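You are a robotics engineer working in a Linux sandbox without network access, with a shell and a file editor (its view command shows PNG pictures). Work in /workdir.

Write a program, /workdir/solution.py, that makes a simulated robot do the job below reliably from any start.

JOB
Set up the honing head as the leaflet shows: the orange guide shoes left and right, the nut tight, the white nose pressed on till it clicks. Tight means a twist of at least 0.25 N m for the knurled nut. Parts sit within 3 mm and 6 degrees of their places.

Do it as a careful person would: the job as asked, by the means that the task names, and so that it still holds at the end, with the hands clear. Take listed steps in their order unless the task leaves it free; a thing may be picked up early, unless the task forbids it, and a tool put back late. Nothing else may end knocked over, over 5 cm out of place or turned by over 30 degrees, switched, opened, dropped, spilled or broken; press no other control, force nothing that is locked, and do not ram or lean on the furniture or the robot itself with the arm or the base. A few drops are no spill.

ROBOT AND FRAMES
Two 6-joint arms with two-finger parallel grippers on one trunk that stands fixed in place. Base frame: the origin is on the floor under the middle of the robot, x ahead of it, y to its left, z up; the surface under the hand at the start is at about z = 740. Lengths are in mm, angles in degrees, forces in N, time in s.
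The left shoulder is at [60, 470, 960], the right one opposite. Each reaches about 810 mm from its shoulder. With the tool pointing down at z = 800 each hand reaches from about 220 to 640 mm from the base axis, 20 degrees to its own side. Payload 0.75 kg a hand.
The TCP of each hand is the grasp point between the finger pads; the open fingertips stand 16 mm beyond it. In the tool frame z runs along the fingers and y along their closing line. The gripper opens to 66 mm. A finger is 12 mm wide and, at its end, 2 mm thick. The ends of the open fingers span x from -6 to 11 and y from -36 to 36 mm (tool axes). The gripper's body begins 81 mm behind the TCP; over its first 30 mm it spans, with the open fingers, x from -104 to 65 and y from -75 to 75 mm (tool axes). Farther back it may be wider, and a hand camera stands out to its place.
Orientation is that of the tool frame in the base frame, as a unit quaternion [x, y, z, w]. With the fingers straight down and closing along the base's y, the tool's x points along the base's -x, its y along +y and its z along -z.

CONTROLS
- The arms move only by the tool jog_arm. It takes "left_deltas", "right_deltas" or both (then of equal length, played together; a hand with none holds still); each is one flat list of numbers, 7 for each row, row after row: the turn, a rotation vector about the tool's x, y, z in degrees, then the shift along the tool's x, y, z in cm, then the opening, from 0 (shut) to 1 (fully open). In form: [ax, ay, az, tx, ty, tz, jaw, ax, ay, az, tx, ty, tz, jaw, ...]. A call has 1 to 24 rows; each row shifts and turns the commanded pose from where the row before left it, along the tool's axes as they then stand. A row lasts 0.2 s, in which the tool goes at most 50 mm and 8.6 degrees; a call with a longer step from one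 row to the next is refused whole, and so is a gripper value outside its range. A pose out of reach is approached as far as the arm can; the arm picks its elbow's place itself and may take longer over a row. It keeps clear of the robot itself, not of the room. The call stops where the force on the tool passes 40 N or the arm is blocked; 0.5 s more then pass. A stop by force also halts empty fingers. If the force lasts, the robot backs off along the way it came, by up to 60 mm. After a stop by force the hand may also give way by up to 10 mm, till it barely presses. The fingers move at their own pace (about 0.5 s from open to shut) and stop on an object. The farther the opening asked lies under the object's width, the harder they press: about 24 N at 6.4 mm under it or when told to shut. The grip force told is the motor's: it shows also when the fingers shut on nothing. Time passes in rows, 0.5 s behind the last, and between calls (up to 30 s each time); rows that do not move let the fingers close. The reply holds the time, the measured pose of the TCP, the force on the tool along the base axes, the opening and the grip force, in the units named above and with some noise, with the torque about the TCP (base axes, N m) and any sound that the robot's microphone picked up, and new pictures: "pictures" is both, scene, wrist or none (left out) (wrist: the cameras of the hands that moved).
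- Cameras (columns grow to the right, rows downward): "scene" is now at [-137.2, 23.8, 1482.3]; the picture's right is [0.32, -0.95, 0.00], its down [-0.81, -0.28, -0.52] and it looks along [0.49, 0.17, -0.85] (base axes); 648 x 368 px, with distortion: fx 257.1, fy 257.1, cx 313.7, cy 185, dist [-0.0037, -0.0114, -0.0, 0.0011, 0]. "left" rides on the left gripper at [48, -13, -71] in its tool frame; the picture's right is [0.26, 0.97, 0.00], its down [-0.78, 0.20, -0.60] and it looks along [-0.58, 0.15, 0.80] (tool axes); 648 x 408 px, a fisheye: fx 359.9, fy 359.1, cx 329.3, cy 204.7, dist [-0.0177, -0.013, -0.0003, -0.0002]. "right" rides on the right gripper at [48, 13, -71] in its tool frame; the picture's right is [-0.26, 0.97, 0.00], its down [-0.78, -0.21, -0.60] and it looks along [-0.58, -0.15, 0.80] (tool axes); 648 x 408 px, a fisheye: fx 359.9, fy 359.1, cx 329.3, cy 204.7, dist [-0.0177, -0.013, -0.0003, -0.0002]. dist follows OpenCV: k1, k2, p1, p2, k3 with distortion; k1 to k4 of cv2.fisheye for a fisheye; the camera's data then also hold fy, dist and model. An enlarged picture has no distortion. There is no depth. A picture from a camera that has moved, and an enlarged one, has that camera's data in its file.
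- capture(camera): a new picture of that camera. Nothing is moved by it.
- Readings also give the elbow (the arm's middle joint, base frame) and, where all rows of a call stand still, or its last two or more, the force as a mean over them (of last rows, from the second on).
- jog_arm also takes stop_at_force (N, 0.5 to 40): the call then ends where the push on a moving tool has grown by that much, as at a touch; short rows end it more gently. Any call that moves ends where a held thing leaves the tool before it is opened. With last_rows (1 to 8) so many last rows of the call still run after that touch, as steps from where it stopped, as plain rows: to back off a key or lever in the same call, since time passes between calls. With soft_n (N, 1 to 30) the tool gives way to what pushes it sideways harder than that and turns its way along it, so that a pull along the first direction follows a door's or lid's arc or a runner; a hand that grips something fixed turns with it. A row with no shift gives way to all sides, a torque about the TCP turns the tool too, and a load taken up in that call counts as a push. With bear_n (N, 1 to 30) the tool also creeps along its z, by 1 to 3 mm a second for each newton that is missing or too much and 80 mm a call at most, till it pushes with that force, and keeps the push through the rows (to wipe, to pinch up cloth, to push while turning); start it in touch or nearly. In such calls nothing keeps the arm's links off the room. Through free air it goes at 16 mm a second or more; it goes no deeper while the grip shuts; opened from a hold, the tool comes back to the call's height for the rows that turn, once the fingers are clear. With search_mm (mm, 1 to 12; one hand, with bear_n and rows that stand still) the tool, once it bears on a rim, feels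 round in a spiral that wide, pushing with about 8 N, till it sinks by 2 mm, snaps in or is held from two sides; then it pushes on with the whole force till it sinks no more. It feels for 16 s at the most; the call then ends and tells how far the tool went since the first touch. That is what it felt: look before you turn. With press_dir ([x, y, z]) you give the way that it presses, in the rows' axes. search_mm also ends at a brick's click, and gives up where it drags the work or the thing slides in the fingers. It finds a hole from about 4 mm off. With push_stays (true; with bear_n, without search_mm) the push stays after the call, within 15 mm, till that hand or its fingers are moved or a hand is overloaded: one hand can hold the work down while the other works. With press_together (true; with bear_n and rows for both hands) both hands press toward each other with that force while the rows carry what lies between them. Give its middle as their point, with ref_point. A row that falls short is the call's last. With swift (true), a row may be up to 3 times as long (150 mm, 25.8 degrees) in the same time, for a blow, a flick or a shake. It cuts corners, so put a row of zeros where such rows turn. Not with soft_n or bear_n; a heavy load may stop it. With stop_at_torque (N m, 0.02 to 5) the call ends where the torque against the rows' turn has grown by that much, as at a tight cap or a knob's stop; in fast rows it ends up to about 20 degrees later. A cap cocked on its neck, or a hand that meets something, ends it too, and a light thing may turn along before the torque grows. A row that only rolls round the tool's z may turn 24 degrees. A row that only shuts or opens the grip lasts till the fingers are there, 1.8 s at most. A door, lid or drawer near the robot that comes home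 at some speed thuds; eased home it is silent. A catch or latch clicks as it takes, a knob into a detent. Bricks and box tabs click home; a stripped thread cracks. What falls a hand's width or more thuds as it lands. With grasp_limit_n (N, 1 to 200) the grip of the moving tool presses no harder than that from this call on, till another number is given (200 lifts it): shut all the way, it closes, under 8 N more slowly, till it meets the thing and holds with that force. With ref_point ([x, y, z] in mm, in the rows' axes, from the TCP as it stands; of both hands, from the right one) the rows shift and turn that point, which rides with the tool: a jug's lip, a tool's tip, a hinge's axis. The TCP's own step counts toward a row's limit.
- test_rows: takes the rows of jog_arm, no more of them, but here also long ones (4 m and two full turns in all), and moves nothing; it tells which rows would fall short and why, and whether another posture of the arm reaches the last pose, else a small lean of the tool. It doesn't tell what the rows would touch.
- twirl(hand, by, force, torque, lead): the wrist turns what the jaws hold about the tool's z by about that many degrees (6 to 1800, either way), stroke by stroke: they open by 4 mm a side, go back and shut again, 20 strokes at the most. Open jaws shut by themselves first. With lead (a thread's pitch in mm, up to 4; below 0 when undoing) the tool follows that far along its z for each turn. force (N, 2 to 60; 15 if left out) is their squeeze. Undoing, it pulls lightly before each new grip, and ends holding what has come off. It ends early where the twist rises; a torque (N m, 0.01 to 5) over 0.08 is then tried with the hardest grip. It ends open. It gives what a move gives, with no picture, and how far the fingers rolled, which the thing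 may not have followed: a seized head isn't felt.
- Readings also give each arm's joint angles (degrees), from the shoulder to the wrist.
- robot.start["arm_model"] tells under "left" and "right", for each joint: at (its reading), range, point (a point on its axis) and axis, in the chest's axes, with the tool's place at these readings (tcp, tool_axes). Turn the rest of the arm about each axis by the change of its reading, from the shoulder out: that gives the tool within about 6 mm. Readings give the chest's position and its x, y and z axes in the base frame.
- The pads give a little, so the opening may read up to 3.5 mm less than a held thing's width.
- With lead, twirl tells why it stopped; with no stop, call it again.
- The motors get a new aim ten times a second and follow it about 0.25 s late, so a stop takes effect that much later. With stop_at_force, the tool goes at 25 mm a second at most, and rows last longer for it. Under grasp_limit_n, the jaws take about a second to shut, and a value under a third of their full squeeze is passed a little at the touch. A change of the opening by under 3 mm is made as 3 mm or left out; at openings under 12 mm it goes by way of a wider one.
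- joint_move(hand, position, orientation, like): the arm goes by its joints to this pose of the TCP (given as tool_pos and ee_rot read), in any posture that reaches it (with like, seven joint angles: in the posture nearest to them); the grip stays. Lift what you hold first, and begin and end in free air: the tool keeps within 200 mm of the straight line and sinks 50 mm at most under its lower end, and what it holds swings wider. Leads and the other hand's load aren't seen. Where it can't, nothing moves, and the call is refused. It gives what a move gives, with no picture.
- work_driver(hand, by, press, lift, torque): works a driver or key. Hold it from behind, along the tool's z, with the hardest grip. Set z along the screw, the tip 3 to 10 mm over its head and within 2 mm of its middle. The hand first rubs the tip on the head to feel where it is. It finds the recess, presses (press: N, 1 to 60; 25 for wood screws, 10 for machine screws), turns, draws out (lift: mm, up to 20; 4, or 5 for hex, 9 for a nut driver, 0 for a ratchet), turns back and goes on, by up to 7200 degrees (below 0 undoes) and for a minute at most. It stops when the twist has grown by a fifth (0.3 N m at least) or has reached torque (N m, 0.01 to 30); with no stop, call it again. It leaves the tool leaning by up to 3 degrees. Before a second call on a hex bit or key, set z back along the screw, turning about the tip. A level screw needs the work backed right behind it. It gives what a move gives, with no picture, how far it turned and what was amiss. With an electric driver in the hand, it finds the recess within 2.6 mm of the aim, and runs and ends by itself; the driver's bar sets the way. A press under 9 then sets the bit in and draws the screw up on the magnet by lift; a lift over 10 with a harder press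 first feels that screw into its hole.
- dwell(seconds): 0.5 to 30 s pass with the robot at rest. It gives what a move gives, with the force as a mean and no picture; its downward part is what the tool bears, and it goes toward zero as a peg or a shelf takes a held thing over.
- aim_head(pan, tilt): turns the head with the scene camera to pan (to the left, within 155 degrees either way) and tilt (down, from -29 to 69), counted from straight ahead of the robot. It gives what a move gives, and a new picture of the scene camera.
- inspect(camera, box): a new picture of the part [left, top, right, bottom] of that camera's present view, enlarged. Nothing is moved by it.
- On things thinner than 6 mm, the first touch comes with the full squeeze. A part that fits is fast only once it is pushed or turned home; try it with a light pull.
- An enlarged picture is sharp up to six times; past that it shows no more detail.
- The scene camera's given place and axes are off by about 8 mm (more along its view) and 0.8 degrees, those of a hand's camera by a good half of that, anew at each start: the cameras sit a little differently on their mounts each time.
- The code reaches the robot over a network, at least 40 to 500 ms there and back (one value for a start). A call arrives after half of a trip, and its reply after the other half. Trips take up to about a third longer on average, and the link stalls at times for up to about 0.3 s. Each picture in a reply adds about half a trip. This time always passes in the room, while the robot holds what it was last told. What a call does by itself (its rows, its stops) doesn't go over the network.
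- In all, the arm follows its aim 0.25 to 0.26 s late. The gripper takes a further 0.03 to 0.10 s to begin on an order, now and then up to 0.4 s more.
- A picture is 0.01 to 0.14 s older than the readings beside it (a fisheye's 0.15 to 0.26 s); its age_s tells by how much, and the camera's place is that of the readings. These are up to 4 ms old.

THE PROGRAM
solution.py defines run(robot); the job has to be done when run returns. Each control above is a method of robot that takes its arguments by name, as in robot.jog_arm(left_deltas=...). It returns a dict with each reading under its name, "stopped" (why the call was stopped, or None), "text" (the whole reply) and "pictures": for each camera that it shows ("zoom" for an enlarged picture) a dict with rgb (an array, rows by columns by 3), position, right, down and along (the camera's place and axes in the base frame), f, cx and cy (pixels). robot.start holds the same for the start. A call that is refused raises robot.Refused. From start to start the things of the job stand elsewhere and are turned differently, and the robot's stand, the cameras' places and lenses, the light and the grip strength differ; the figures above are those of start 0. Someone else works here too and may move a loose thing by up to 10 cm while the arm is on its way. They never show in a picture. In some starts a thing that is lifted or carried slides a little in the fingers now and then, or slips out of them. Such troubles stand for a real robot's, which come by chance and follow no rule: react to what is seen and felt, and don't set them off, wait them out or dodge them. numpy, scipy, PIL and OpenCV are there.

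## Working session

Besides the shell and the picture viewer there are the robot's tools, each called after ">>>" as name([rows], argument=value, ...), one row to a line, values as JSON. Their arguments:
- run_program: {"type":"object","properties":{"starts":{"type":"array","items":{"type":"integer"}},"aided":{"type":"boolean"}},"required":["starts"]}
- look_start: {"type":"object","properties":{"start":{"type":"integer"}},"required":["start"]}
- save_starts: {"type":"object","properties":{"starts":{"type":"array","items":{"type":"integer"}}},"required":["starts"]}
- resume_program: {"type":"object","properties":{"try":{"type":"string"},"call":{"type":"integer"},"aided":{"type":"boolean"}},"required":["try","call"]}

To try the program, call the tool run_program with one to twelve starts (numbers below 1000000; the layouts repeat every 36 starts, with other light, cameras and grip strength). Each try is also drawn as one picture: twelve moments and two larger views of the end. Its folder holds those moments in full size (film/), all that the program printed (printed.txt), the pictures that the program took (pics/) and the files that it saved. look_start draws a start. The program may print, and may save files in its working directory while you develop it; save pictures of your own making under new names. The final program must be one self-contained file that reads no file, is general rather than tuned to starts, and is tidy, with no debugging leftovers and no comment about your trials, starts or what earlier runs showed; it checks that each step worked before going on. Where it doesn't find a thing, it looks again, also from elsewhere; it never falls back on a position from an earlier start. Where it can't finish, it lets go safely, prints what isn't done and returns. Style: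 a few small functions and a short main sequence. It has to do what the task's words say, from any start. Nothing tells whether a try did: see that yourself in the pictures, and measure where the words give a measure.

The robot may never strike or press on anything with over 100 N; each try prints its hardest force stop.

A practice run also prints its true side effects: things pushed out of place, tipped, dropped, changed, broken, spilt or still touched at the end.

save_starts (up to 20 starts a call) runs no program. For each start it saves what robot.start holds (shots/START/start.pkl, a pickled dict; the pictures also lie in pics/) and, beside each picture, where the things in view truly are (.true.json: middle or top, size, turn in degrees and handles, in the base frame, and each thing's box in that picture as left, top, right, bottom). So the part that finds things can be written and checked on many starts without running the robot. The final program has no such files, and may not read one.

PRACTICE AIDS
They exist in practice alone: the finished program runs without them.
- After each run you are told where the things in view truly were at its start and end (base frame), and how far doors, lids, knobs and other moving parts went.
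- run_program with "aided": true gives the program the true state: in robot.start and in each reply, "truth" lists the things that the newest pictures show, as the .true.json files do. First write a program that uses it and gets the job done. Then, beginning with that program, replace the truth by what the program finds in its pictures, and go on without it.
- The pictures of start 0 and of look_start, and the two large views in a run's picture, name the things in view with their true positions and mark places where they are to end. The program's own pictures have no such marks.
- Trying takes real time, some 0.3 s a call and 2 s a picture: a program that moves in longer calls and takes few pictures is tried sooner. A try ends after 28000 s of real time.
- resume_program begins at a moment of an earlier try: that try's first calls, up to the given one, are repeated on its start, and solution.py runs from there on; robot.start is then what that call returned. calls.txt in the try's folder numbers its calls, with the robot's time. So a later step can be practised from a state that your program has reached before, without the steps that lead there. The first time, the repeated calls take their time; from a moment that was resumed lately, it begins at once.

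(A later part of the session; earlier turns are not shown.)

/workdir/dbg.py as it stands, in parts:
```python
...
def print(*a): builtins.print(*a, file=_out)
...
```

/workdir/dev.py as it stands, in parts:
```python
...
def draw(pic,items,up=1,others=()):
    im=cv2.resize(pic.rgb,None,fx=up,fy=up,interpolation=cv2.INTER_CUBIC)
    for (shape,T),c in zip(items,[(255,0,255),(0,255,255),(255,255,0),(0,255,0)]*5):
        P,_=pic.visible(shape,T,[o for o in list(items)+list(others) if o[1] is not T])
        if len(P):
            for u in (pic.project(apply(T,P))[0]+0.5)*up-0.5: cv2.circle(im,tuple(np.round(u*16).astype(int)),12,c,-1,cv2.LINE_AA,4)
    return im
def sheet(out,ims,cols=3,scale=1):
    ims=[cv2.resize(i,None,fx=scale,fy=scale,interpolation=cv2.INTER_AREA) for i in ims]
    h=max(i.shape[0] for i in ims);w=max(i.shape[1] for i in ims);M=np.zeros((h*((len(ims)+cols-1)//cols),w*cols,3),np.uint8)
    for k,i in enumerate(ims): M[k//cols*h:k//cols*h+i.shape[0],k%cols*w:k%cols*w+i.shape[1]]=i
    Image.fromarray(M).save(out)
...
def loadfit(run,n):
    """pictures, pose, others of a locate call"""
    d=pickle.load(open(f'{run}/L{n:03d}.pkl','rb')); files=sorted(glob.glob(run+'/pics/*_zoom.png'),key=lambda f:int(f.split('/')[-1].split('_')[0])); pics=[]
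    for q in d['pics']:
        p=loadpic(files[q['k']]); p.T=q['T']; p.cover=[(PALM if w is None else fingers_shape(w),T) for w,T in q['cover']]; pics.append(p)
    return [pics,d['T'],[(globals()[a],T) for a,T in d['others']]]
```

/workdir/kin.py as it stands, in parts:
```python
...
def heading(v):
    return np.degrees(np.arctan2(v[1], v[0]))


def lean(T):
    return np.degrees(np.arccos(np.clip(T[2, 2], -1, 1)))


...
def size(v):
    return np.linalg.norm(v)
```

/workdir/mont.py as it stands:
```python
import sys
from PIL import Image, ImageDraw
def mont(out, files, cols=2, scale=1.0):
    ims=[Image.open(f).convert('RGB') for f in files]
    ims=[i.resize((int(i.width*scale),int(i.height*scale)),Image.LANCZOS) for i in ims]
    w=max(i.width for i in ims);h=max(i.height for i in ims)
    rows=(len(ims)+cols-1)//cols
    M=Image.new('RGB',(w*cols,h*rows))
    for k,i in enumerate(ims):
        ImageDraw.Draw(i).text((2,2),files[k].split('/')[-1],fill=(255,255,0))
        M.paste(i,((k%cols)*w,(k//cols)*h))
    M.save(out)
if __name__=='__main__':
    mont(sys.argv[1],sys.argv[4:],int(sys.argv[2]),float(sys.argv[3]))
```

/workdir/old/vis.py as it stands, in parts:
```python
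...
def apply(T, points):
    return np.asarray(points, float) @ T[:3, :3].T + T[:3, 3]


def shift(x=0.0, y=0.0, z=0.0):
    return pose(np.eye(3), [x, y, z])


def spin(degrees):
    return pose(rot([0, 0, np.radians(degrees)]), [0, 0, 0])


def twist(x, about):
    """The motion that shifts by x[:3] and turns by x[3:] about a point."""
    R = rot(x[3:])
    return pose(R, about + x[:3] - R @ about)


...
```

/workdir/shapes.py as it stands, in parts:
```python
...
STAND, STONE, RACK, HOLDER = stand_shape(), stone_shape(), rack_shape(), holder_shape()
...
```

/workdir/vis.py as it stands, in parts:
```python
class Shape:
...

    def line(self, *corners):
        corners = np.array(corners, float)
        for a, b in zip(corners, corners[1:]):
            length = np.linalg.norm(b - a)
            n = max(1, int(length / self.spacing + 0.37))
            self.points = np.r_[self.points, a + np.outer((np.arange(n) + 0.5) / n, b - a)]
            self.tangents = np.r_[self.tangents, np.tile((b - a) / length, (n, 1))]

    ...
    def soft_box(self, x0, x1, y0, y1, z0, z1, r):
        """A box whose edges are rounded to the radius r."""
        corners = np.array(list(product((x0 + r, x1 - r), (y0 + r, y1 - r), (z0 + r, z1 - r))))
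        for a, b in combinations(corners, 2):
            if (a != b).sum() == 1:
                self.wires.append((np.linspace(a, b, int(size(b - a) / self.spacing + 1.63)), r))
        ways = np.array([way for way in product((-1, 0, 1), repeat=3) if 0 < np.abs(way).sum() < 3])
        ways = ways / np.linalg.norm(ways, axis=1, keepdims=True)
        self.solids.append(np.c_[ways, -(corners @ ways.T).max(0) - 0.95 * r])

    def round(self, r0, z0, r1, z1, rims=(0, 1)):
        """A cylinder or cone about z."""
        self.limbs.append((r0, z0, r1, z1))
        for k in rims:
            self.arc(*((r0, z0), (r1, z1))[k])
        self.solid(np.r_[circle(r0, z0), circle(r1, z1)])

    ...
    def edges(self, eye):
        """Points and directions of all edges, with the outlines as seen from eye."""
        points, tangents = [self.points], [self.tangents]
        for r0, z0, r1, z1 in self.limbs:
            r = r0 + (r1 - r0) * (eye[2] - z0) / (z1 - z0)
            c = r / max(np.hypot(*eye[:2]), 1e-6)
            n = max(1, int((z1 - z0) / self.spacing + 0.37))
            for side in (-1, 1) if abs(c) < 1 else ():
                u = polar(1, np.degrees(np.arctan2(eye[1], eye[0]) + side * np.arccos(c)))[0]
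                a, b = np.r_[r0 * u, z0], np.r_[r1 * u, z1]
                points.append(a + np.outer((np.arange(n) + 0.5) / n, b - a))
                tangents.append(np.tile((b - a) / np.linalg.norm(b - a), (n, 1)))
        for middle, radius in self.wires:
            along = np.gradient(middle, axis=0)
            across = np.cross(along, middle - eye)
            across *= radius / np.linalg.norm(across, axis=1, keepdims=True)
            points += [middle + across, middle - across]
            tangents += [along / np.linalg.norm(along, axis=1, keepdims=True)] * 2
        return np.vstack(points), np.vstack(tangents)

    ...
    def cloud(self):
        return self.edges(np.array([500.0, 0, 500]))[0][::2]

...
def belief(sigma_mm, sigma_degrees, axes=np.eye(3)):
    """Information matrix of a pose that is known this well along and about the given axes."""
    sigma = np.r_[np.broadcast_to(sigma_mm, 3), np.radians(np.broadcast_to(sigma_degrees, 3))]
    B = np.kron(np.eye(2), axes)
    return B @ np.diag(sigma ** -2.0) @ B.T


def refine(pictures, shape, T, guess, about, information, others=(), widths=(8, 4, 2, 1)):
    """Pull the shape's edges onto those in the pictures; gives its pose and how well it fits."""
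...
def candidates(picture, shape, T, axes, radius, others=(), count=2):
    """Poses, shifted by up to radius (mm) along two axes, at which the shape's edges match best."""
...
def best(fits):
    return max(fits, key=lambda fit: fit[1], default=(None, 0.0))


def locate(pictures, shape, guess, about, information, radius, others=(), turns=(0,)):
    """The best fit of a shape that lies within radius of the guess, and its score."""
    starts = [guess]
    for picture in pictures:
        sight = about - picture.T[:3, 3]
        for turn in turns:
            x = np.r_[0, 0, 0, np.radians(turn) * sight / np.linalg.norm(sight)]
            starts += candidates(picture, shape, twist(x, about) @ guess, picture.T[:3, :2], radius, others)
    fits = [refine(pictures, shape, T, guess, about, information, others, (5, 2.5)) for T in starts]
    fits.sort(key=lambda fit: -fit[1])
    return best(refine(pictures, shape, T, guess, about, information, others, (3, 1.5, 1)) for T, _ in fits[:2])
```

```bash
cd /workdir; grep -v '^    [lr] #\|single\|STAND s' runs/021_start3/log.txt | cut -c1-130 | awk '/CHECKPOINT|meeting|grip|vantage|lower|settle|joint|down|held|depth/'
```

```text
seat grip guide shoe 90.0 25.0
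right grip 0.0 25.0 20
  settle r True calls 1 #78 miss [-0.28  0.89  0.35] [ 0.1 -0.2  0.1] q [ 21.  33.  93. -18.  34.  31.]
  lower r True calls 2 #80 miss [1.59 1.11 0.95] [0.  0.3 0.1] push 2.52
  settle r True calls 1 #82 miss [ 0.13  0.14 -0.27] [-0.1  0.5  0.2] q [ 21.  34.  93. -20.  32.  32.]
gripped guide shoe 10.8 33.4 [-5.63 -0.14 48.27]
held [-6.54 -0.3  48.69] [0.49 1.11 0.93] 10.8
meeting (320, -20) 135.0 20
  lower r False calls 10 #107 miss [ -1.54  -1.52 -17.38] [-0.3 -0.3  0.8] push 6.48
down [321.37 -18.14 742.42] 0.4282336767608978
  settle l True calls 5 #122 miss [ 0.3  -0.73  0.31] [-0.6 -0.5 -0.7] q [ 50.  44.  74.  28.  65. -97.]
  lower l True calls 3 #125 miss [0.56 0.09 0.89] [ 0.1  0.1 -0.4] push 2.18
  settle l True calls 0 #126 miss [-0.06 -0.07  0.83] [ 0.   0.1 -0.2] q [ 50.  44.  75.  29.  62. -99.]
gripped guide shoe 18.0 33.0 [ 0.01 -0.09 48.17]
held [-0.22  0.25 47.4 ] [-0.26 -0.77 -0.05] 18.0
vantage -9.5 74.42692518180904 [513.27 -69.   986.22]
CHECKPOINT hover1 call 135 t 
    joint  [ 1.53 -2.29 94.91] [ 0.2   0.65 -0.49]
    joint  [ 0.4   0.63 67.9 ] [-0.14 -0.23  0.64]
  lower l True calls 3 #143 miss [ 0.64  0.02 -0.47] [ 0.3  0.4 -0.7] push 0.57
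  settle l True calls 6 #149 miss [ 0.43 -0.54 -0.08] [ 0.4  0.4 -0.7] q [ 44.  49.  44. -18.  70.  48.]
  lower l True calls 3 #152 miss [ 0.72 -0.05  1.48] [ 0.5  0.6 -0.5] push 0.43
depth 90.5
  lower l True calls 8 #160 miss [-0.6   0.62 -0.14] [ 0.3  0.4 -0.7] push -1.07
CHECKPOINT done1 call 167 t 
seat grip guide shoe -90.00000000000001 40.0
right grip 0.0 25.0 20
  settle r True calls 2 #177 miss [-0.28 -0.56 -0.06] [ 0.2 -0.6 -0. ] q [ 26.  36.  86. -19.  39.  36.]
  lower r True calls 3 #180 miss [ 1.04 -0.01  0.31] [-0.1  0.5 -0.4] push 3.4
  settle r True calls 4 #185 miss [0.86 0.42 1.21] [-0.1 -0.7 -0. ] q [ 26.  37.  87. -20.  37.  37.]
gripped guide shoe 10.8 32.9 [-6.3  -0.47 46.77]
held [-5.6 -0.7 45.9] [ 0.28  4.17 -0.49] 10.8
meeting (320, -20) 75.0 20
  lower r False calls 8 #206 miss [ -1.53  -0.92 -18.18] [-0.7  0.2 -0.5] push 6.4
down [321.62 -18.48 743.27] 0.7509641692524798
  settle l True calls 2 #218 miss [ 1.13  0.36 -0.08] [-0.8 -0.1 -0.4] q [ 73.  38.  92. -56.  47. 101.]
  lower l True calls 3 #221 miss [-0.7  -0.96 -0.15] [ 0.6  0.3 -0.8] push 2.67
  settle l True calls 3 #225 miss [-0.06  0.94 -0.24] [ 0.3  1.2 -1.6] q [ 73.  39.  92. -58.  45. 104.]
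gripped guide shoe 18.0 33.2 [-0.9  -0.26 49.24]
held [ 0.43 -1.1  49.22] [-1.35  0.48  1.03] 18.0
vantage -14.452532530308169 89.42692518180903 [ 541.83 -103.88 1025.62]
CHECKPOINT hover2 call 233 t 
    joint  [-1.01 -1.05 88.01] [-0.18  0.86  0.18]
    joint  [ 0.19 -2.56 67.82] [-0.03 -0.03  0.21]
  lower l True calls 2 #240 miss [0.75 0.42 0.66] [-0.6 -0.3 -0. ] push 0.33
  settle l False calls 8 #248 miss [-0.12  1.01  0.27] [-0.6 -0.5  0.1] q [ 51.  52.  44. -36.  63.  61.]
  lower l True calls 3 #251 miss [ 0.13 -0.34  0.14] [-0.6 -0.7  0.2] push 0.06
depth 90.5
  lower l True calls 6 #257 miss [-1.42  0.71  0.5 ] [-0.9 -0.6 -0.2] push 1.8
CHECKPOINT done2 call 263 t 
seat grip stone 90.0 30.0
right grip 0.0 25.0 20
  settle r True calls 3 #274 miss [ 0.74 -0.27  0.96] [ 0.2 -0.1 -0.5] q [ 35.  44.  73. -20.  46.  40.]
  lower r True calls 4 #278 miss [0.5  0.01 1.24] [ 0.1  0.  -0.4] push 0.08
  settle r True calls 1 #280 miss [ 0.55 -0.23  0.93] [-0.2  0.6 -0.8] q [ 35.  44.  74. -21.  43.  41.]
gripped stone 10.8 33.3 [-6.02  0.23 47.05]
held [-6.04 -0.35 47.  ] [-0.53  0.95  2.03] 10.8
meeting (320, -20) 135.0 20
  lower r False calls 5 #299 miss [  0.78  -0.07 -18.78] [-0.5  0.8  0.6] push 6.42
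down [319.9  -19.46 743.77] 0.9322279804554224
  settle l True calls 2 #311 miss [-0.67 -0.36  0.3 ] [ 1.6  1.3 -0.9] q [  49.   43.   78.   36.   61. -104.]
  lower l True calls 2 #313 miss [0.37 1.46 0.59] [ 1.1  0.8 -0.4] push 2.29
  settle l True calls 3 #317 miss [ 0.3   0.43 -1.27] [ 0.8  0.4 -0.8] q [  49.   44.   77.   35.   62. -104.]
gripped stone 18.0 33.0 [-0.09  0.51 50.28]
held [-0.38  1.28 50.31] [0.19 1.15 0.15] 18.0
vantage -9.5 74.42692518180904 [513.27 -69.   986.22]
CHECKPOINT hover3 call 325 t 
    joint  [ 5.02  3.13 88.84] [0.44 0.31 2.92]
    joint  [ 0.55 -0.18 68.57] [0.24 0.27 0.31]
  lower l True calls 4 #334 miss [1.16 0.48 1.69] [-0.   0.1  0. ] push 0.45
  settle l True calls 1 #335 miss [ 0.41 -0.21  1.17] [ 0.   0.2 -0.1] q [ 34.  48.  47.  16.  60. -34.]
  lower l True calls 7 #342 miss [ 0.53 -0.68  0.49] [ 0.4  0.3 -0.2] push 0.19
depth 86.5
  lower l True calls 4 #346 miss [ 0.63 -0.87  4.12] [ 0.7  0.9 -0.1] push 0.54
CHECKPOINT done3 call 352 t 
seat grip stone 180.0 30.0
right grip 0.0 25.0 20
  settle r True calls 1 #362 miss [0.39 0.75 1.77] [ 0.1  0.2 -0.3] q [ 39.  49.  63. -21.  51.  44.]
  lower r True calls 2 #364 miss [ 0.89 -1.1  -0.64] [ 0.1  0.2 -0.3] push 2.15
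  settle r True calls 3 #368 miss [-0.56  0.05  0.71] [ 0.1  0.6 -2.3] q [ 39.  50.  63. -21.  50.  44.]
gripped stone 10.8 33.0 [-4.92 -0.03 47.3 ]
held [-4.5  -0.38 46.85] [0.44 2.66 0.51] 10.8
meeting (320, -20) 45.0 20
  lower r False calls 4 #385 miss [ -0.53   0.15 -18.55] [-0.4  0.2  0.3] push 6.84
down [320.72 -19.85 743.59] 0.4265693646788378
  settle l True calls 1 #396 miss [0.09 0.24 0.17] [ 0.2  0.2 -0.3] q [  48.   45.   73.   35.   65. -102.]
  lower l True calls 3 #399 miss [ 0.05 -0.57  1.9 ] [ 0.6  0.6 -0. ] push 2.38
  settle l True calls 3 #403 miss [-0.5  -0.02 -0.72] [0.8 0.4 6.1] q [  48.   46.   73.   36.   64. -103.]
gripped stone 8.9 33.8 [-5.2  -0.39 48.73]
held [-4.9  -0.58 51.56] [-1.11  2.99 -6.6 ] 9.1
vantage -10.0 59.426925181809025 [ 478.62  -70.83 1005.92]
CHECKPOINT hover4 call 411 t 
    joint  [-3.7  -3.03 88.28] [-0.53 -0.92 -0.7 ]
    joint  [ 6.4   3.08 69.82] [-0.02  0.05  0.45]
  lower l True calls 2 #418 miss [-0.69 -0.57 -0.71] [-0.3 -0.4 -0.9] push 0.19
  settle l False calls 8 #426 miss [-0.52 -0.26  0.75] [-0.2 -0.2 -1. ] q [41. 51. 42. -5. 59.  6.]
  lower l True calls 3 #429 miss [ 0.71 -0.61  1.57] [-0.4 -0.3 -0.9] push 0.34
depth 71.5
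  lower l True calls 9 #438 miss [-0.32  0.98 -0.09] [ 0.3  0.2 -0.8] push -1.0
CHECKPOINT done4 call 445 t 
seat grip stone 0.0 25.0
right grip 0.0 25.0 20
  settle r True calls 2 #456 miss [-0.39  0.66  0.1 ] [ 0.2 -0.6  0.6] q [ 31.  40.  80. -20.  43.  40.]
  lower r True calls 3 #459 miss [ 0.87 -0.19 -0.64] [-0.2 -0.   0.6] push 2.31
  settle r True calls 2 #462 miss [-0.06 -0.31 -0.14] [-0.3  0.2 -0.7] q [ 31.  40.  81. -21.  40.  41.]
gripped stone 11.0 33.6 [-5.46  0.32 48.14]
held [-4.72 -0.42 48.04] [ 1.24  3.1  -0.75] 11.0
meeting (320, -20) 0.0 20
  lower r False calls 8 #483 miss [  0.41  -1.83 -18.58] [-0.3  0.7 -0.8] push 6.86
down [320.16 -17.81 743.64] 0.7674163825336326
  settle l True calls 0 #493 miss [ 1.    0.09 -1.13] [0.1 0.3 0.2] q [ 71.  43.  75. -32.  61.  91.]
  lower l True calls 4 #497 miss [0.05 0.54 0.94] [ 0.8  0.5 -0.4] push 2.6
  settle l True calls 1 #499 miss [ 0.9  -0.23  1.43] [ 1.5 -1.1 -2.1] q [ 72.  44.  76. -32.  60.  93.]
gripped stone 0.0 25.7 [-6.5   0.26 46.65]
```

```bash
cd /workdir; R=runs/021_start3; awk '/CHECKPOINT done3/{f=1} f' $R/log.txt | cut -c1-150 | awk '/meeting/{g=1} g' | grep -v '^    r #' | head -130
```

```text
meeting (320, -20) 45.0 20
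  L69 STONE s=0.84 r=6 d=[ 0.59  0.48 -0.66] w=[-0.29  0.32  0.38] 0.1s
  lower r False calls 4 #385 miss [ -0.53   0.15 -18.55] [-0.4  0.2  0.3] push 6.84
down [320.72 -19.85 743.59] 0.4265693646788378
    l #390 at [353.7   8.8 933.3] cmd [  79.9 -427.1   -9. ] s [ 1.  1. -1.  1.  1. -1.] F [-9.0, 9.6, -1.6] -1.6 w 28.8 
    l #391 at [346.9   8.  864.4] cmd [ -8.1   1.9 -72.5] s [ 1.  1.  1.  1. -1. -1.] F [-0.1, -1.2, 2.8] 2.21 w 28.8 
  L70 STONE s=0.73 r=25 d=[ 2.68 13.85  5.64] w=[-0.73  0.65 -1.06] 0.3s
    l #393 at [334.1   3.  824.4] cmd [-14.3  -3.5 -40. ] s [ 1.  1.  1.  1. -1. -1.] F [1.9, -1.7, 2.6] 2.54 w 28.8 
  L71 STONE s=0.76 r=6 d=[4.79 5.95 5.38] w=[ 0.04 -0.05  3.47] 0.2s
    l #395 at [323.5  -2.6 807.5] cmd [-8.2 -7.9 -3.2] s [ 1.  -0.9  1.   1.  -1.   1. ] F [8.4, -8.8, -3.4] -3.17 w 28.8 
    l #396 at [324.5  -4.1 807.9] cmd [ 0.4 -0.1 -4.9] s [ 0.8 -0.2  1.   1.1 -0.9 -0.1] F [4.4, -4.4, -0.4] -0.27 w 28.8 
  settle l True calls 1 #396 miss [0.09 0.24 0.17] [ 0.2  0.2 -0.3] q [  48.   45.   73.   35.   65. -102.]
    l #397 at [325.2  -4.9 805.8] cmd [-1.4  0.8 -7.7] s [ 1.   0.3  1.1  0.8 -1.2 -0.8] F [3.7, -2.7, 1.4] 1.65 w 28.8 
    l #398 at [325.3  -4.4 803. ] cmd [-1.   1.1 -5.4] s [ 1.   0.6  1.1  1.2 -1.1 -1. ] F [1.3, -1.0, 2.9] 2.9 w 28.8 
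    l #399 at [324.6  -3.3 797.2] cmd [ 3.5  1.2 -4.4] s [-0.2  0.9  0.3  1.  -1.  -1. ] F [-2.6, 1.0, 2.5] 2.38 w 28.8 
  lower l True calls 3 #399 miss [ 0.05 -0.57  1.9 ] [ 0.6  0.6 -0. ] push 2.38
  L72 STONE s=0.68 r=4 d=[-1.07 -1.33 -1.58] w=[ 0.19 -0.03  6.54] 0.2s
    l #401 at [325.4  -3.7 796.3] cmd [-3.3 -2.9  0.1] s [ 1.2  0.9 -0.   1.1 -1.   0.2] F [-0.9, 1.9, 1.6] 1.92 w 28.8 
    l #402 at [323.9  -4.  795.6] cmd [ 0.3 -2.6  2.4] s [ 1.1  1.  -1.2 -0.8  1.2  1. ] F [-7.0, 6.7, 1.0] 1.97 w 28.8 
    l #403 at [324.5  -5.6 798.2] cmd [ 0.1 -1.   1. ] s [ 1.1  1.  -0.9 -1.1 -0.7  0.9] F [-7.4, 7.9, 1.7] 1.59 w 28.8 
  settle l True calls 3 #403 miss [-0.5  -0.02 -0.72] [0.8 0.4 6.1] q [  48.   46.   73.   36.   64. -103.]
    l #404 at [325.   -6.2 798.2] cmd [0. 0. 0.] s [ 1.   1.  -1.  -1.   1.1  0.9] F [-1.2, 1.7, 3.5] 2.84 w 8.9 
gripped stone 8.9 33.8 [-5.2  -0.39 48.73]
    l #405 at [322.7  -5.1 841.5] cmd [ 2.6 -2.5 60.3] s [ 1. -1. -1. -1.  1.  1.] F [-0.5, -0.2, -4.0] -5.06 w 9.1 
  L73 STONE s=0.74 r=6 d=[-0.28 -0.03 -2.84] w=[ 2.26 -1.34  0.45] 0.2s
held [-4.9  -0.58 51.56] [-1.11  2.99 -6.6 ] 9.1
    l #407 at [323.3  -4.9 946.6] cmd [ -0.9   2.2 103.3] s [ 1. -1. -1. -1.  1.  1.] F [0.7, 0.4, -4.4] -4.4 w 9.1 
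    l #408 at [562.5  22.7 930.6] cmd [233.3  29.3 -28.6] s [ 0.7  1.  -1.  -1.   1.   1. ] F [-11.8, 9.8, -1.9] -2.3 w 9.1 
vantage -10.0 59.426925181809025 [ 478.62  -70.83 1005.92]
  L74 STAND s=0.80 r=20 d=[-1.58 -7.72  0.73] w=[-0.28  0.22 -0.08] 0.2s
CHECKPOINT hover4 call 411 t 
  L75 STAND s=0.79 r=3 d=[ 0.13 -0.19 -0.07] w=[ 0.18  0.01 -0.03] 0.2s
  L76 STAND s=0.82 r=8 d=[ 0.95 -0.02 -0.  ] w=[-0.01  0.34 -0.02] 0.1s
  L77 STONE s=0.39 r=4 d=[ 1.   -0.6  -1.37] w=[-1.62 -0.36 -1.4 ] 0.1s
    single [-4.25 -3.85 87.51] [-1.55 -0.09 -1.69]
  L78 STONE s=0.77 r=4 d=[ 0.03 -0.05 -0.05] w=[-0.23 -0.44  0.02] 0.1s
    single [-5.18 -2.17 88.85] [-0.17 -0.17 -0.27]
  L79 STONE s=0.57 r=4 d=[ 0.82 -0.62 -0.56] w=[-0.6  -1.19 -0.41] 0.3s
    joint  [-3.7  -3.03 88.28] [-0.53 -0.92 -0.7 ]
    l #414 at [573.8  28.9 912.2] cmd [  8.9   6.1 -19. ] s [-1.  1. -1. -1. -1.  1.] F [-13.7, 12.1, -2.2] -2.35 w 9.1 
  L80 STAND s=0.78 r=3 d=[ 0.06 -0.16 -0.18] w=[0.02 0.05 0.06] 0.2s
  L81 STAND s=0.82 r=3 d=[-0.05  0.24  0.01] w=[-0.05  0.06  0.02] 0.1s
  L82 STONE s=0.39 r=4 d=[ 0.76  0.58 -1.12] w=[-1.13  0.81 -4.54] 0.1s
    single [ 6.75  2.83 68.8 ] [-1.18  0.77 -4.03]
  L83 STONE s=0.76 r=4 d=[-0.43  0.26  0.32] w=[0.52 0.99 0.12] 0.1s
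    single [ 5.31  3.69 70.3 ] [0.47 0.95 0.62]
  L84 STONE s=0.56 r=4 d=[-0.16  0.08 -0.08] w=[ 0.04  0.09 -0.06] 0.3s
    joint  [ 6.4   3.08 69.82] [-0.02  0.05  0.45]
    l #417 at [568.8  24.5 909.2] cmd [-7.6 -5.2  1.7] s [-0.   0.1  0.8 -1.3 -1.2  0.9] F [9.5, -6.7, 1.1] 1.41 w 9.1 
    l #418 at [568.1  25.7 906.3] cmd [0.2 2.1 1.9] s [-0.7 -0.5  1.   1.2 -1.1  0.3] F [10.2, -8.2, -1.5] 0.19 w 9.1 
  lower l True calls 2 #418 miss [-0.69 -0.57 -0.71] [-0.3 -0.4 -0.9] push 0.19
    l #419 at [568.1  25.8 906.4] cmd [ 0.6  0.5 -1.7] s [-1.  -0.4  1.1  1.1 -1.7  0.1] F [4.7, -4.5, -0.6] -0.6 w 9.1 
    l #420 at [566.3  22.6 906.9] cmd [-3.8 -4.7 -1.9] s [-0.3 -0.2  1.1  1.2 -1.1  0.9] F [5.0, -4.4, 0.3] 0.2 w 9.1 
    l #421 at [566.7  22.9 906.9] cmd [3.4 4.3 0.3] s [-1.2 -0.3  1.1  1.1 -1.1 -0.4] F [5.3, -6.8, 0.0] 0.9 w 9.1 
    l #422 at [567.1  23.3 906.3] cmd [0.9 1.5 0.2] s [-1.2 -0.5  1.1  0.9 -0.8 -0.4] F [10.4, -10.1, 0.9] 1.01 w 8.9 
    l #423 at [567.3  24.7 905.8] cmd [0.3 1.6 3. ] s [-1.1 -0.9  1.1  0.6 -0.4 -0.3] F [10.1, -9.8, -0.3] -0.5 w 8.9 
    l #424 at [567.8  25.8 906. ] cmd [ 0.5  0.1 -1.9] s [-1.  -0.6  1.   0.7 -1.4 -0.4] F [9.6, -9.3, 0.7] 0.45 w 8.9 
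    l #425 at [568.2  25.6 904.6] cmd [-0.4 -0.8 -2. ] s [-0.6 -0.5  0.9  0.2  0.2 -0. ] F [2.1, -2.7, -0.7] -0.7 w 8.9 
    l #426 at [567.9  25.4 904.7] cmd [-3.3 -3.9 -0.4] s [ 1.  -0.4  0.8  0.5  0.4  0.9] F [5.4, -4.0, -0.1] -0.35 w 8.9 
  settle l False calls 8 #426 miss [-0.52 -0.26  0.75] [-0.2 -0.2 -1. ] q [41. 51. 42. -5. 59.  6.]
    l #427 at [568.4  24.4 905. ] cmd [ 1.9  2.1 -3.6] s [-0.2 -0.3  1.2  1.2 -1.3  0. ] F [7.1, -7.3, 1.1] 0.97 w 8.9 
    l #428 at [567.4  25.3 900.4] cmd [-1.3 -0.9  0.1] s [ 0.4 -0.4 -0.1  0.3  1.4  0.6] F [12.0, -10.7, 1.1] 0.78 w 8.9 
    l #429 at [566.7  25.7 897. ] cmd [-0.2  0.3 -3.8] s [ 0.4 -0.4  0.7 -0.1 -0.8  0.8] F [11.6, -8.3, -0.4] 0.34 w 8.9 
  lower l True calls 3 #429 miss [ 0.71 -0.61  1.57] [-0.4 -0.3 -0.9] push 0.34
depth 71.5
    l #430 at [566.9  25.2 891.3] cmd [ 2.1  2.2 -9.9] s [-0.7  0.1  0.9  0.8 -0.9  0.2] F [7.8, -7.6, 1.3] 0.77 w 8.9 
    l #431 at [567.2  25.6 885.5] cmd [-2.5 -2.7 -8.8] s [ 0.7  0.5  0.9 -0.3 -0.7  1. ] F [5.6, -5.0, 1.0] 0.79 w 8.9 
    l #432 at [567.3  25.3 880.6] cmd [ 1.1 -2.3 -7. ] s [ 0.9  1.  -0.2 -0.2 -1.4  1.1] F [-10.0, 9.4, -0.2] -0.32 w 8.9 
    l #433 at [568.2  24.4 874.5] cmd [ 1.1 -0.6 -4.2] s [ 0.8  0.9 -0.7 -0.2 -1.   0.8] F [-10.5, 10.2, 1.0] -0.54 w 8.9 
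    l #434 at [568.6  23.8 873.2] cmd [-1.7  2.3 -1.1] s [ 0.6 -0.   1.3 -0.5 -1.6  0.9] F [6.3, -4.8, 1.1] 1.27 w 8.9 
    l #435 at [567.9  24.7 867.4] cmd [-1.5 -0.3 -2.6] s [ 1.  -0.2  0.9  0.2  1.3  0.9] F [10.6, -9.0, 0.5] 0.39 w 8.9 
    l #436 at [567.6  24.3 865.2] cmd [ 0.5  1.2 -4.9] s [ 0.4 -0.   1.1  0.3  0.1  0.7] F [6.7, -4.8, 1.2] 1.22 w 8.9 
    l #437 at [567.7  24.1 864.6] cmd [0.1 0.6 0.1] s [ 0.2 -0.1  1.   0.6  1.1  0.5] F [8.6, -6.9, 0.9] 1.07 w 8.9 
    l #438 at [567.7  24.1 863.8] cmd [2.4 3.6 1.8] s [-1.  -0.5  1.1  1.2  1.4 -0.6] F [7.4, -7.7, -1.0] -1.0 w 8.9 
  lower l True calls 9 #438 miss [-0.32  0.98 -0.09] [ 0.3  0.2 -0.8] push -1.0
    l #439 at [567.5  23.9 863.9] cmd [0. 0. 0.] s [-1.  -0.5  1.   0.2  1.1 -0.6] F [2.0, -1.6, 0.4] -0.01 w 21.8 
    l #440 at [565.6  26.  862.6] cmd [ 1.3 -2.9  4.6] s [-0.5  0.3 -1.7  0.4  2.4  0. ] F [-3.1, 3.0, -2.6] -1.99 w 21.8 
    l #441 at [566.6  25.5 864.8] cmd [ 1.8  0.2 -0.9] s [-0.9  0.8 -1.4  1.   1.6 -0.3] F [-8.0, 6.8, -1.8] -1.7 w 21.8 
    l #442 at [568.5  24.9 869.9] cmd [ 0.9 -0.5  2.9] s [-0.8  1.  -1.1  1.3  1.4 -0.3] F [-9.8, 8.7, -0.9] -1.48 w 21.8 
    l #443 at [569.   24.6 879.6] cmd [-3.7 -5.   8.4] s [ 1.1  0.7  0.3 -0.6 -1.7  1.1] F [-9.2, 9.3, -1.4] -1.23 w 21.8 
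    l #444 at [567.1  24.  917.1] cmd [ 1.1 -1.  50.9] s [ 1.  1. -1.  1.  1. -1.] F [-1.8, 2.8, -4.8] -4.16 w 21.8 
CHECKPOINT done4 call 445 t 
seat grip stone 0.0 25.0
right grip 0.0 25.0 20
    l #446 at [565.1  26.2 965.1] cmd [-3.3  3.  47.5] s [ 1. -1. -1.  1.  1. -1.] F [7.2, -6.4, -0.4] -0.4 w 21.8 
    l #447 at [278.2 441.1 939.6] cmd [-283.8  408.2  -33.2] s [-1. -1.  1. -1.  1. -1.] F [5.9, -0.8, 0.8] 0.65 w 21.8 
  L85 RACK s=0.92 r=21 d=[1.44 8.69 0.42] w=[ 0.03 -0.09 -0.08] 0.2s
  L86 STONE s=0.78 r=8 d=[-3.74 -0.03  4.4 ] w=[0.24 0.5  0.77] 0.1s
  L87 STONE s=0.83 r=6 d=[-0.05 -0.09 -0.74] w=[-0.1   0.93 -2.11] 0.1s
  settle r True calls 2 #456 miss [-0.39  0.66  0.1 ] [ 0.2 -0.6  0.6] q [ 31.  40.  80. -20.  43.  40.]
  lower r True calls 3 #459 miss [ 0.87 -0.19 -0.64] [-0.2 -0.   0.6] push 2.31
  L88 STONE s=0.82 r=4 d=[ 0.56  0.42 -0.29] w=[ 0.04  0.08 -0.86] 0.1s
  settle r True calls 2 #462 miss [-0.06 -0.31 -0.14] [-0.3  0.2 -0.7] q [ 31.  40.  81. -21.  40.  41.]
gripped stone 11.0 33.6 [-5.46  0.32 48.14]
  L89 STONE s=0.78 r=6 d=[-0.72  0.76  0.07] w=[-1.06 -3.22  1.45] 0.1s
held [-4.72 -0.42 48.04] [ 1.24  3.1  -0.75] 11.0
meeting (320, -20) 0.0 20
  L90 STONE s=0.81 r=6 d=[ 0.21 -0.07 -0.26] w=[ 0.08  0.1  -1.14] 0.1s
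  lower r False calls 8 #483 miss [  0.41  -1.83 -18.58] [-0.3  0.7 -0.8] push 6.86
down [320.16 -17.81 743.64] 0.7674163825336326
    l #488 at [281.6 -12.6 931.5] cmd [   2.2 -459.7   -1.4] s [ 1.  1. -1. -1.  1.  1.] F [-2.2, 11.2, -2.1] -2.1 w 27.8 
    l #489 at [275.6 -21.9 869.6] cmd [ -5.5  -1.2 -67.3] s [ 1.  1.  1. -1. -1.  1.] F [0.5, -2.1, 2.6] 2.93 w 27.8 
  L91 STONE s=0.67 r=25 d=[-1.72  4.83  6.33] w=[-0.29 -1.86  0.51] 0.3s
    l #491 at [299.  -12.5 826.5] cmd [ 24.5  12.1 -43.5] s [-1.  1.  1. -1. -1.  1.] F [0.9, -1.3, 3.3] 2.45 w 27.8 
  L92 STONE s=0.66 r=6 d=[-1.11  0.91  0.35] w=[ 0.35 -1.29  3.62] 0.1s
    l #493 at [309.9 -12.7 804.5] cmd [ 13.   -4.6 -17.3] s [-1.  1. -1. -1.  1.  1.] F [-2.6, 9.8, 1.8] 1.47 w 27.8 
  settle l True calls 0 #493 miss [ 1.    0.09 -1.13] [0.1 0.3 0.2] q [ 71.  43.  75. -32.  61.  91.]
    l #494 at [310.4 -14.1 799.6] cmd [ 0.6  0.6 -4.7] s [-1.1  0.9  0.5 -1.3 -1.3  1.2] F [-3.6, 8.0, 2.4] 1.87 w 27.8 
    l #495 at [311.3 -16.2 799.9] cmd [-0.3  2.6 -3.6] s [-1.1  0.7  1.4 -1.3 -1.5  1. ] F [0.4, -2.3, 2.3] 2.46 w 27.8 
    l #496 at [311.3 -15.4 797.8] cmd [-0.3  1.2 -3.2] s [-0.9  0.8  1.2 -1.1 -1.1  1.1] F [0.3, -1.7, 3.4] 2.75 w 27.8 
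    l #497 at [310.8 -13.2 793.4] cmd [-4.  -0.1 -4.3] s [ 0.7  1.   1.  -1.  -0.8  1. ] F [0.5, -2.3, 3.1] 2.6 w 27.8 
  lower l True calls 4 #497 miss [0.05 0.54 0.94] [ 0.8  0.5 -0.4] push 2.6
  L93 STONE s=0.62 r=4 d=[-1.54 -0.87 -0.35] w=[ 0.79 -1.62 -1.79] 0.1s
    l #499 at [307.9 -13.3 792.3] cmd [-2.7 -1.1  2.6] s [0.9 0.6 0.7 0.2 0.7 0.6] F [1.6, -3.8, 1.9] 0.89 w 27.8 
  settle l True calls 1 #499 miss [ 0.9  -0.23  1.43] [ 1.5 -1.1 -2.1] q [ 72.  44.  76. -32.  60.  93.]
    l #500 at [307.5 -13.4 792.2] cmd [0. 0. 0.] s [ 0.7  0.6  0.7  0.4  0.6 -0.1] F [2.2, -2.4, 0.7] 0.67 w 0.0 
gripped stone 0.0 25.7 [-6.5   0.26 46.65]
```

```bash
cd /workdir; R=runs/021_start3; python3 mont.py v/a.png 4 0.62 $R/L069a.jpg $R/L070a.jpg $R/L072a.jpg $R/L073a.jpg $R/L084a.jpg $R/L084b.jpg $R/L091a.jpg $R/L093a.jpg
```

```text
(no output)
```

View /workdir/v/a.png

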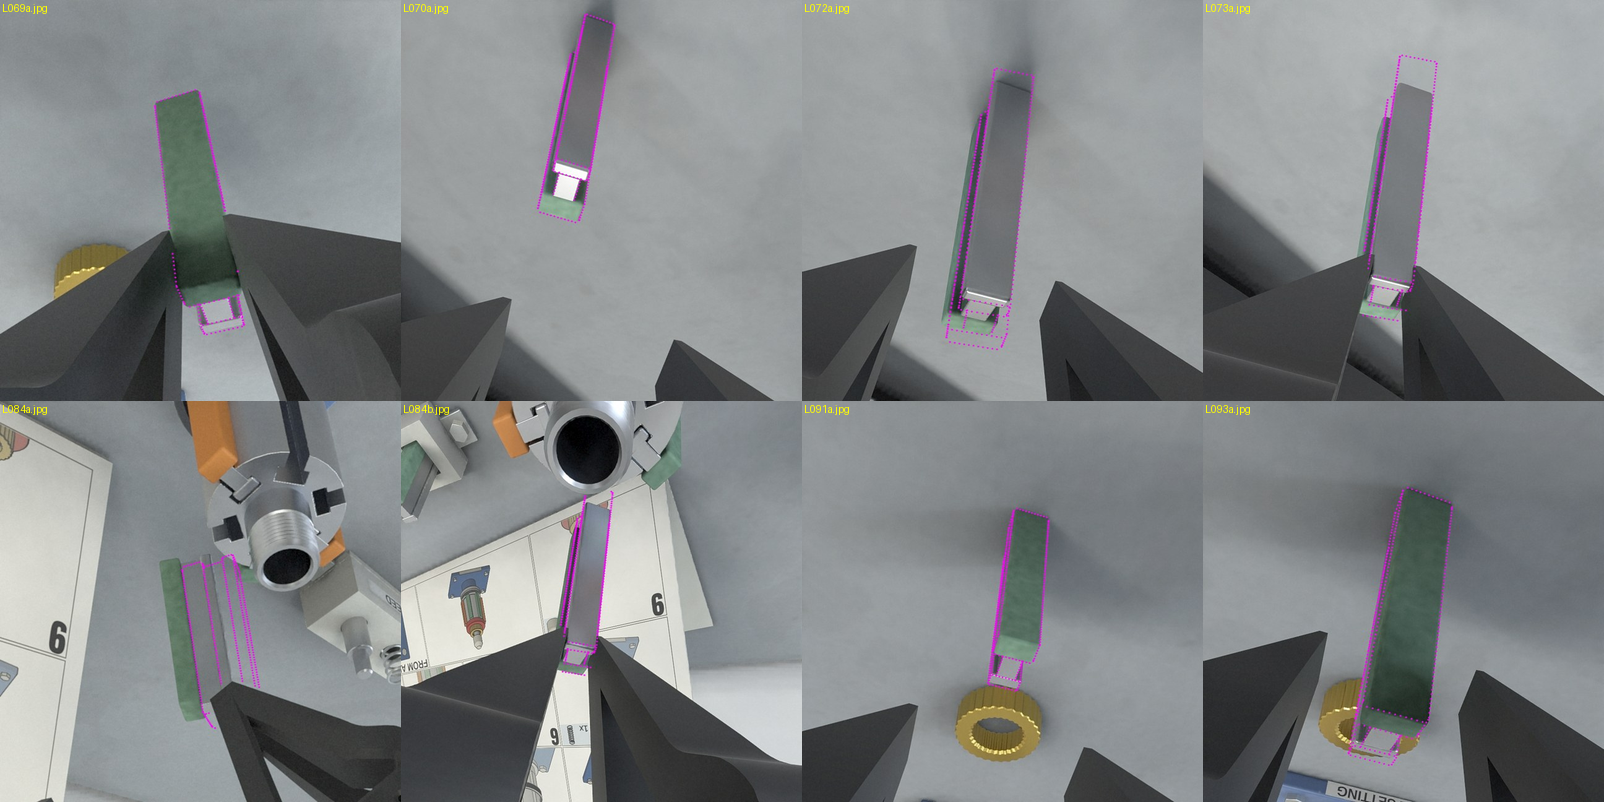

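```bash
cd /workdir; cp vis.py old/vis_v1.py; python3 - <<'EOF'
s=open('/workdir/vis.py').read()
s=s.replace('''    def line(self, *corners):''','''    def count(self, length):
        """How many points stand for a straight edge; long edges get fewer for their length."""
        return int(np.sqrt(8 * length) / self.spacing + 1.37)

    def line(self, *corners):''')
s=s.replace("n = max(1, int(length / self.spacing + 0.37))","n = self.count(length)")
s=s.replace("int(size(b - a) / self.spacing + 1.63)","self.count(size(b - a))")
s=s.replace("n = max(1, int((z1 - z0) / self.spacing + 0.37))","n = self.count(z1 - z0)")
s=s.replace("[0][::2]","[0]")
i=s.index("def locate(")
s=s[:i]+'''def locate(pictures, shape, guess, about, information, radius, others=(), turns=(0,), depths=(0,)):
    """The best fit of a shape that lies within radius of the guess, and its score."""
    starts = [guess]
    for picture, turn, depth in product(pictures, turns, depths):
        sight = (about - picture.T[:3, 3]) / size(about - picture.T[:3, 3])
        T = twist(np.r_[depth * sight, np.radians(turn) * sight], about) @ guess
        starts += candidates(picture, shape, T, picture.T[:3, :2], radius, others, 2 if len(depths) == 1 else 1)
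    fits = [refine(pictures, shape, T, guess, about, information, others, (4, 2)) for T in starts]
    fits.sort(key=lambda fit: -fit[1])
    return best(refine(pictures, shape, T, guess, about, information, others, (2.5, 1.5, 1)) for T, _ in fits[:3])
'''
open('/workdir/vis.py','w').write(s)
EOF
cat > m16.py <<'EOF'
exec(open('dev.py').read()); import time
R='runs/021_start3'
ims=[]
for n in (2,3,4,5,6,7,8,9,10,65,66,67,68,69,70,71,72,73,86,87,88,89,90,91,92,93):
    pics,T0,others=loadfit(R,n); mid=apply(T0,STONE.middle); t=time.time()
    G=shift(*mid)@spin(heading(T0[:,0]))@shift(*-STONE.middle)
    T,s=locate(pics,STONE,G,mid,belief(6,[1.5,1.5,5]),6,others,depths=(-10,-5,0,5,10))
    print(n,T0[:3,3],'->',T[:3,3],round(heading(T0[:,0])),round(heading(T[:,0]),1),round(lean(T),1),round(s,2),round(time.time()-t,1))
    if n in (70,71,72,73,91,92,93,89): ims.append(draw(pics[0],[(STONE,T)]))
sheet('v/a.png',ims,4,0.7)
EOF
python3 m16.py
```

```text
2 [ 566.31 -324.    748.22] -> [ 564.71 -324.48  747.98] 0 -0.9 2.2 0.79 0.3
3 [ 566.   -323.94  748.1 ] -> [ 570.   -323.17  740.82] -2 -2.0 0.5 0.28 0.3
4 [ 567.2  -323.91  747.09] -> [ 557.68 -325.86  747.31] -2 -5.0 0.5 0.35 0.3
5 [ 568.97 -324.38  821.27] -> [ 572.67 -323.15  823.  ] -3 -1.0 2.8 0.66 0.3
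6 [319.31 -18.05 763.76] -> [319.01 -17.75 763.18] 136 135.9 1.1 0.79 0.3
7 [311.82   0.93 742.3 ] -> [308.85  -5.17 741.49] 135 142.0 1.5 0.1 0.3
8 [311.75  -0.07 742.34] -> [312.14   7.18 740.4 ] 135 136.3 1.6 0.17 0.3
9 [311.57  -0.71 742.38] -> [306.8   -8.27 729.89] 135 139.0 3.5 0.37 0.3
10 [313.18  -1.6  789.22] -> [312.74  -1.39 788.47] 135 134.8 0.3 0.77 0.3
65 [ 568.25 -143.87  749.42] -> [ 564.88 -143.4   749.42] 0 0.4 2.4 0.84 0.3
66 [ 567.9  -143.61  748.04] -> [ 565.46 -143.2   744.92] -1 -1.0 0.3 0.28 0.3
67 [ 568.46 -144.01  747.47] -> [ 562.18 -144.14  745.7 ] -2 -3.0 1.1 0.32 0.3
68 [ 570.13 -143.86  824.74] -> [ 574.49 -145.2   820.86] -1 -2.8 0.4 0.68 0.3
69 [323.36 -19.25 761.18] -> [323.05 -19.49 761.89] 45 45.2 0.2 0.79 0.3
70 [323.05  -6.37 745.65] -> [320.46  -8.21 748.07] 44 48.4 1.2 0.15 0.3
71 [327.9   -0.43 751.03] -> [315.23  -5.95 738.84] 47 45.7 1.5 0.34 0.3
72 [326.9   -1.71 749.45] -> [327.53   3.29 749.39] 54 51.1 0.9 0.42 0.3
73 [325.89   0.36 789.96] -> [325.1   -2.44 790.3 ] 54 53.5 1.5 0.64 0.3
86 [ 566.87 -234.14  748.4 ] -> [ 566.67 -234.01  747.38] 0 -0.3 1.5 0.83 0.3
87 [ 566.34 -234.26  747.68] -> [ 564.66 -234.46  742.18] -2 -1.3 0.5 0.26 0.3
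88 [ 566.87 -233.81  747.39] -> [ 558.26 -233.26  750.51] -3 -3.6 0.6 0.35 0.3
89 [ 567.97 -233.72  824.05] -> [ 568.5  -233.01  822.89] -2 -1.0 1.0 0.68 0.3
90 [326.1  -22.16 763.41] -> [325.82 -22.06 764.04] -1 -0.3 0.4 0.76 0.3
91 [319.41 -13.13 746.33] -> [314.94 -11.95 747.32] 1 0.5 2.7 0.15 0.3
92 [318.98 -11.96 746.7 ] -> [320.35  -7.   744.3 ] 5 6.5 0.1 0.46 0.3
93 [318.29 -12.49 746.41] -> [326.5  -13.08 729.53] 3 9.4 2.4 0.5 0.3
```

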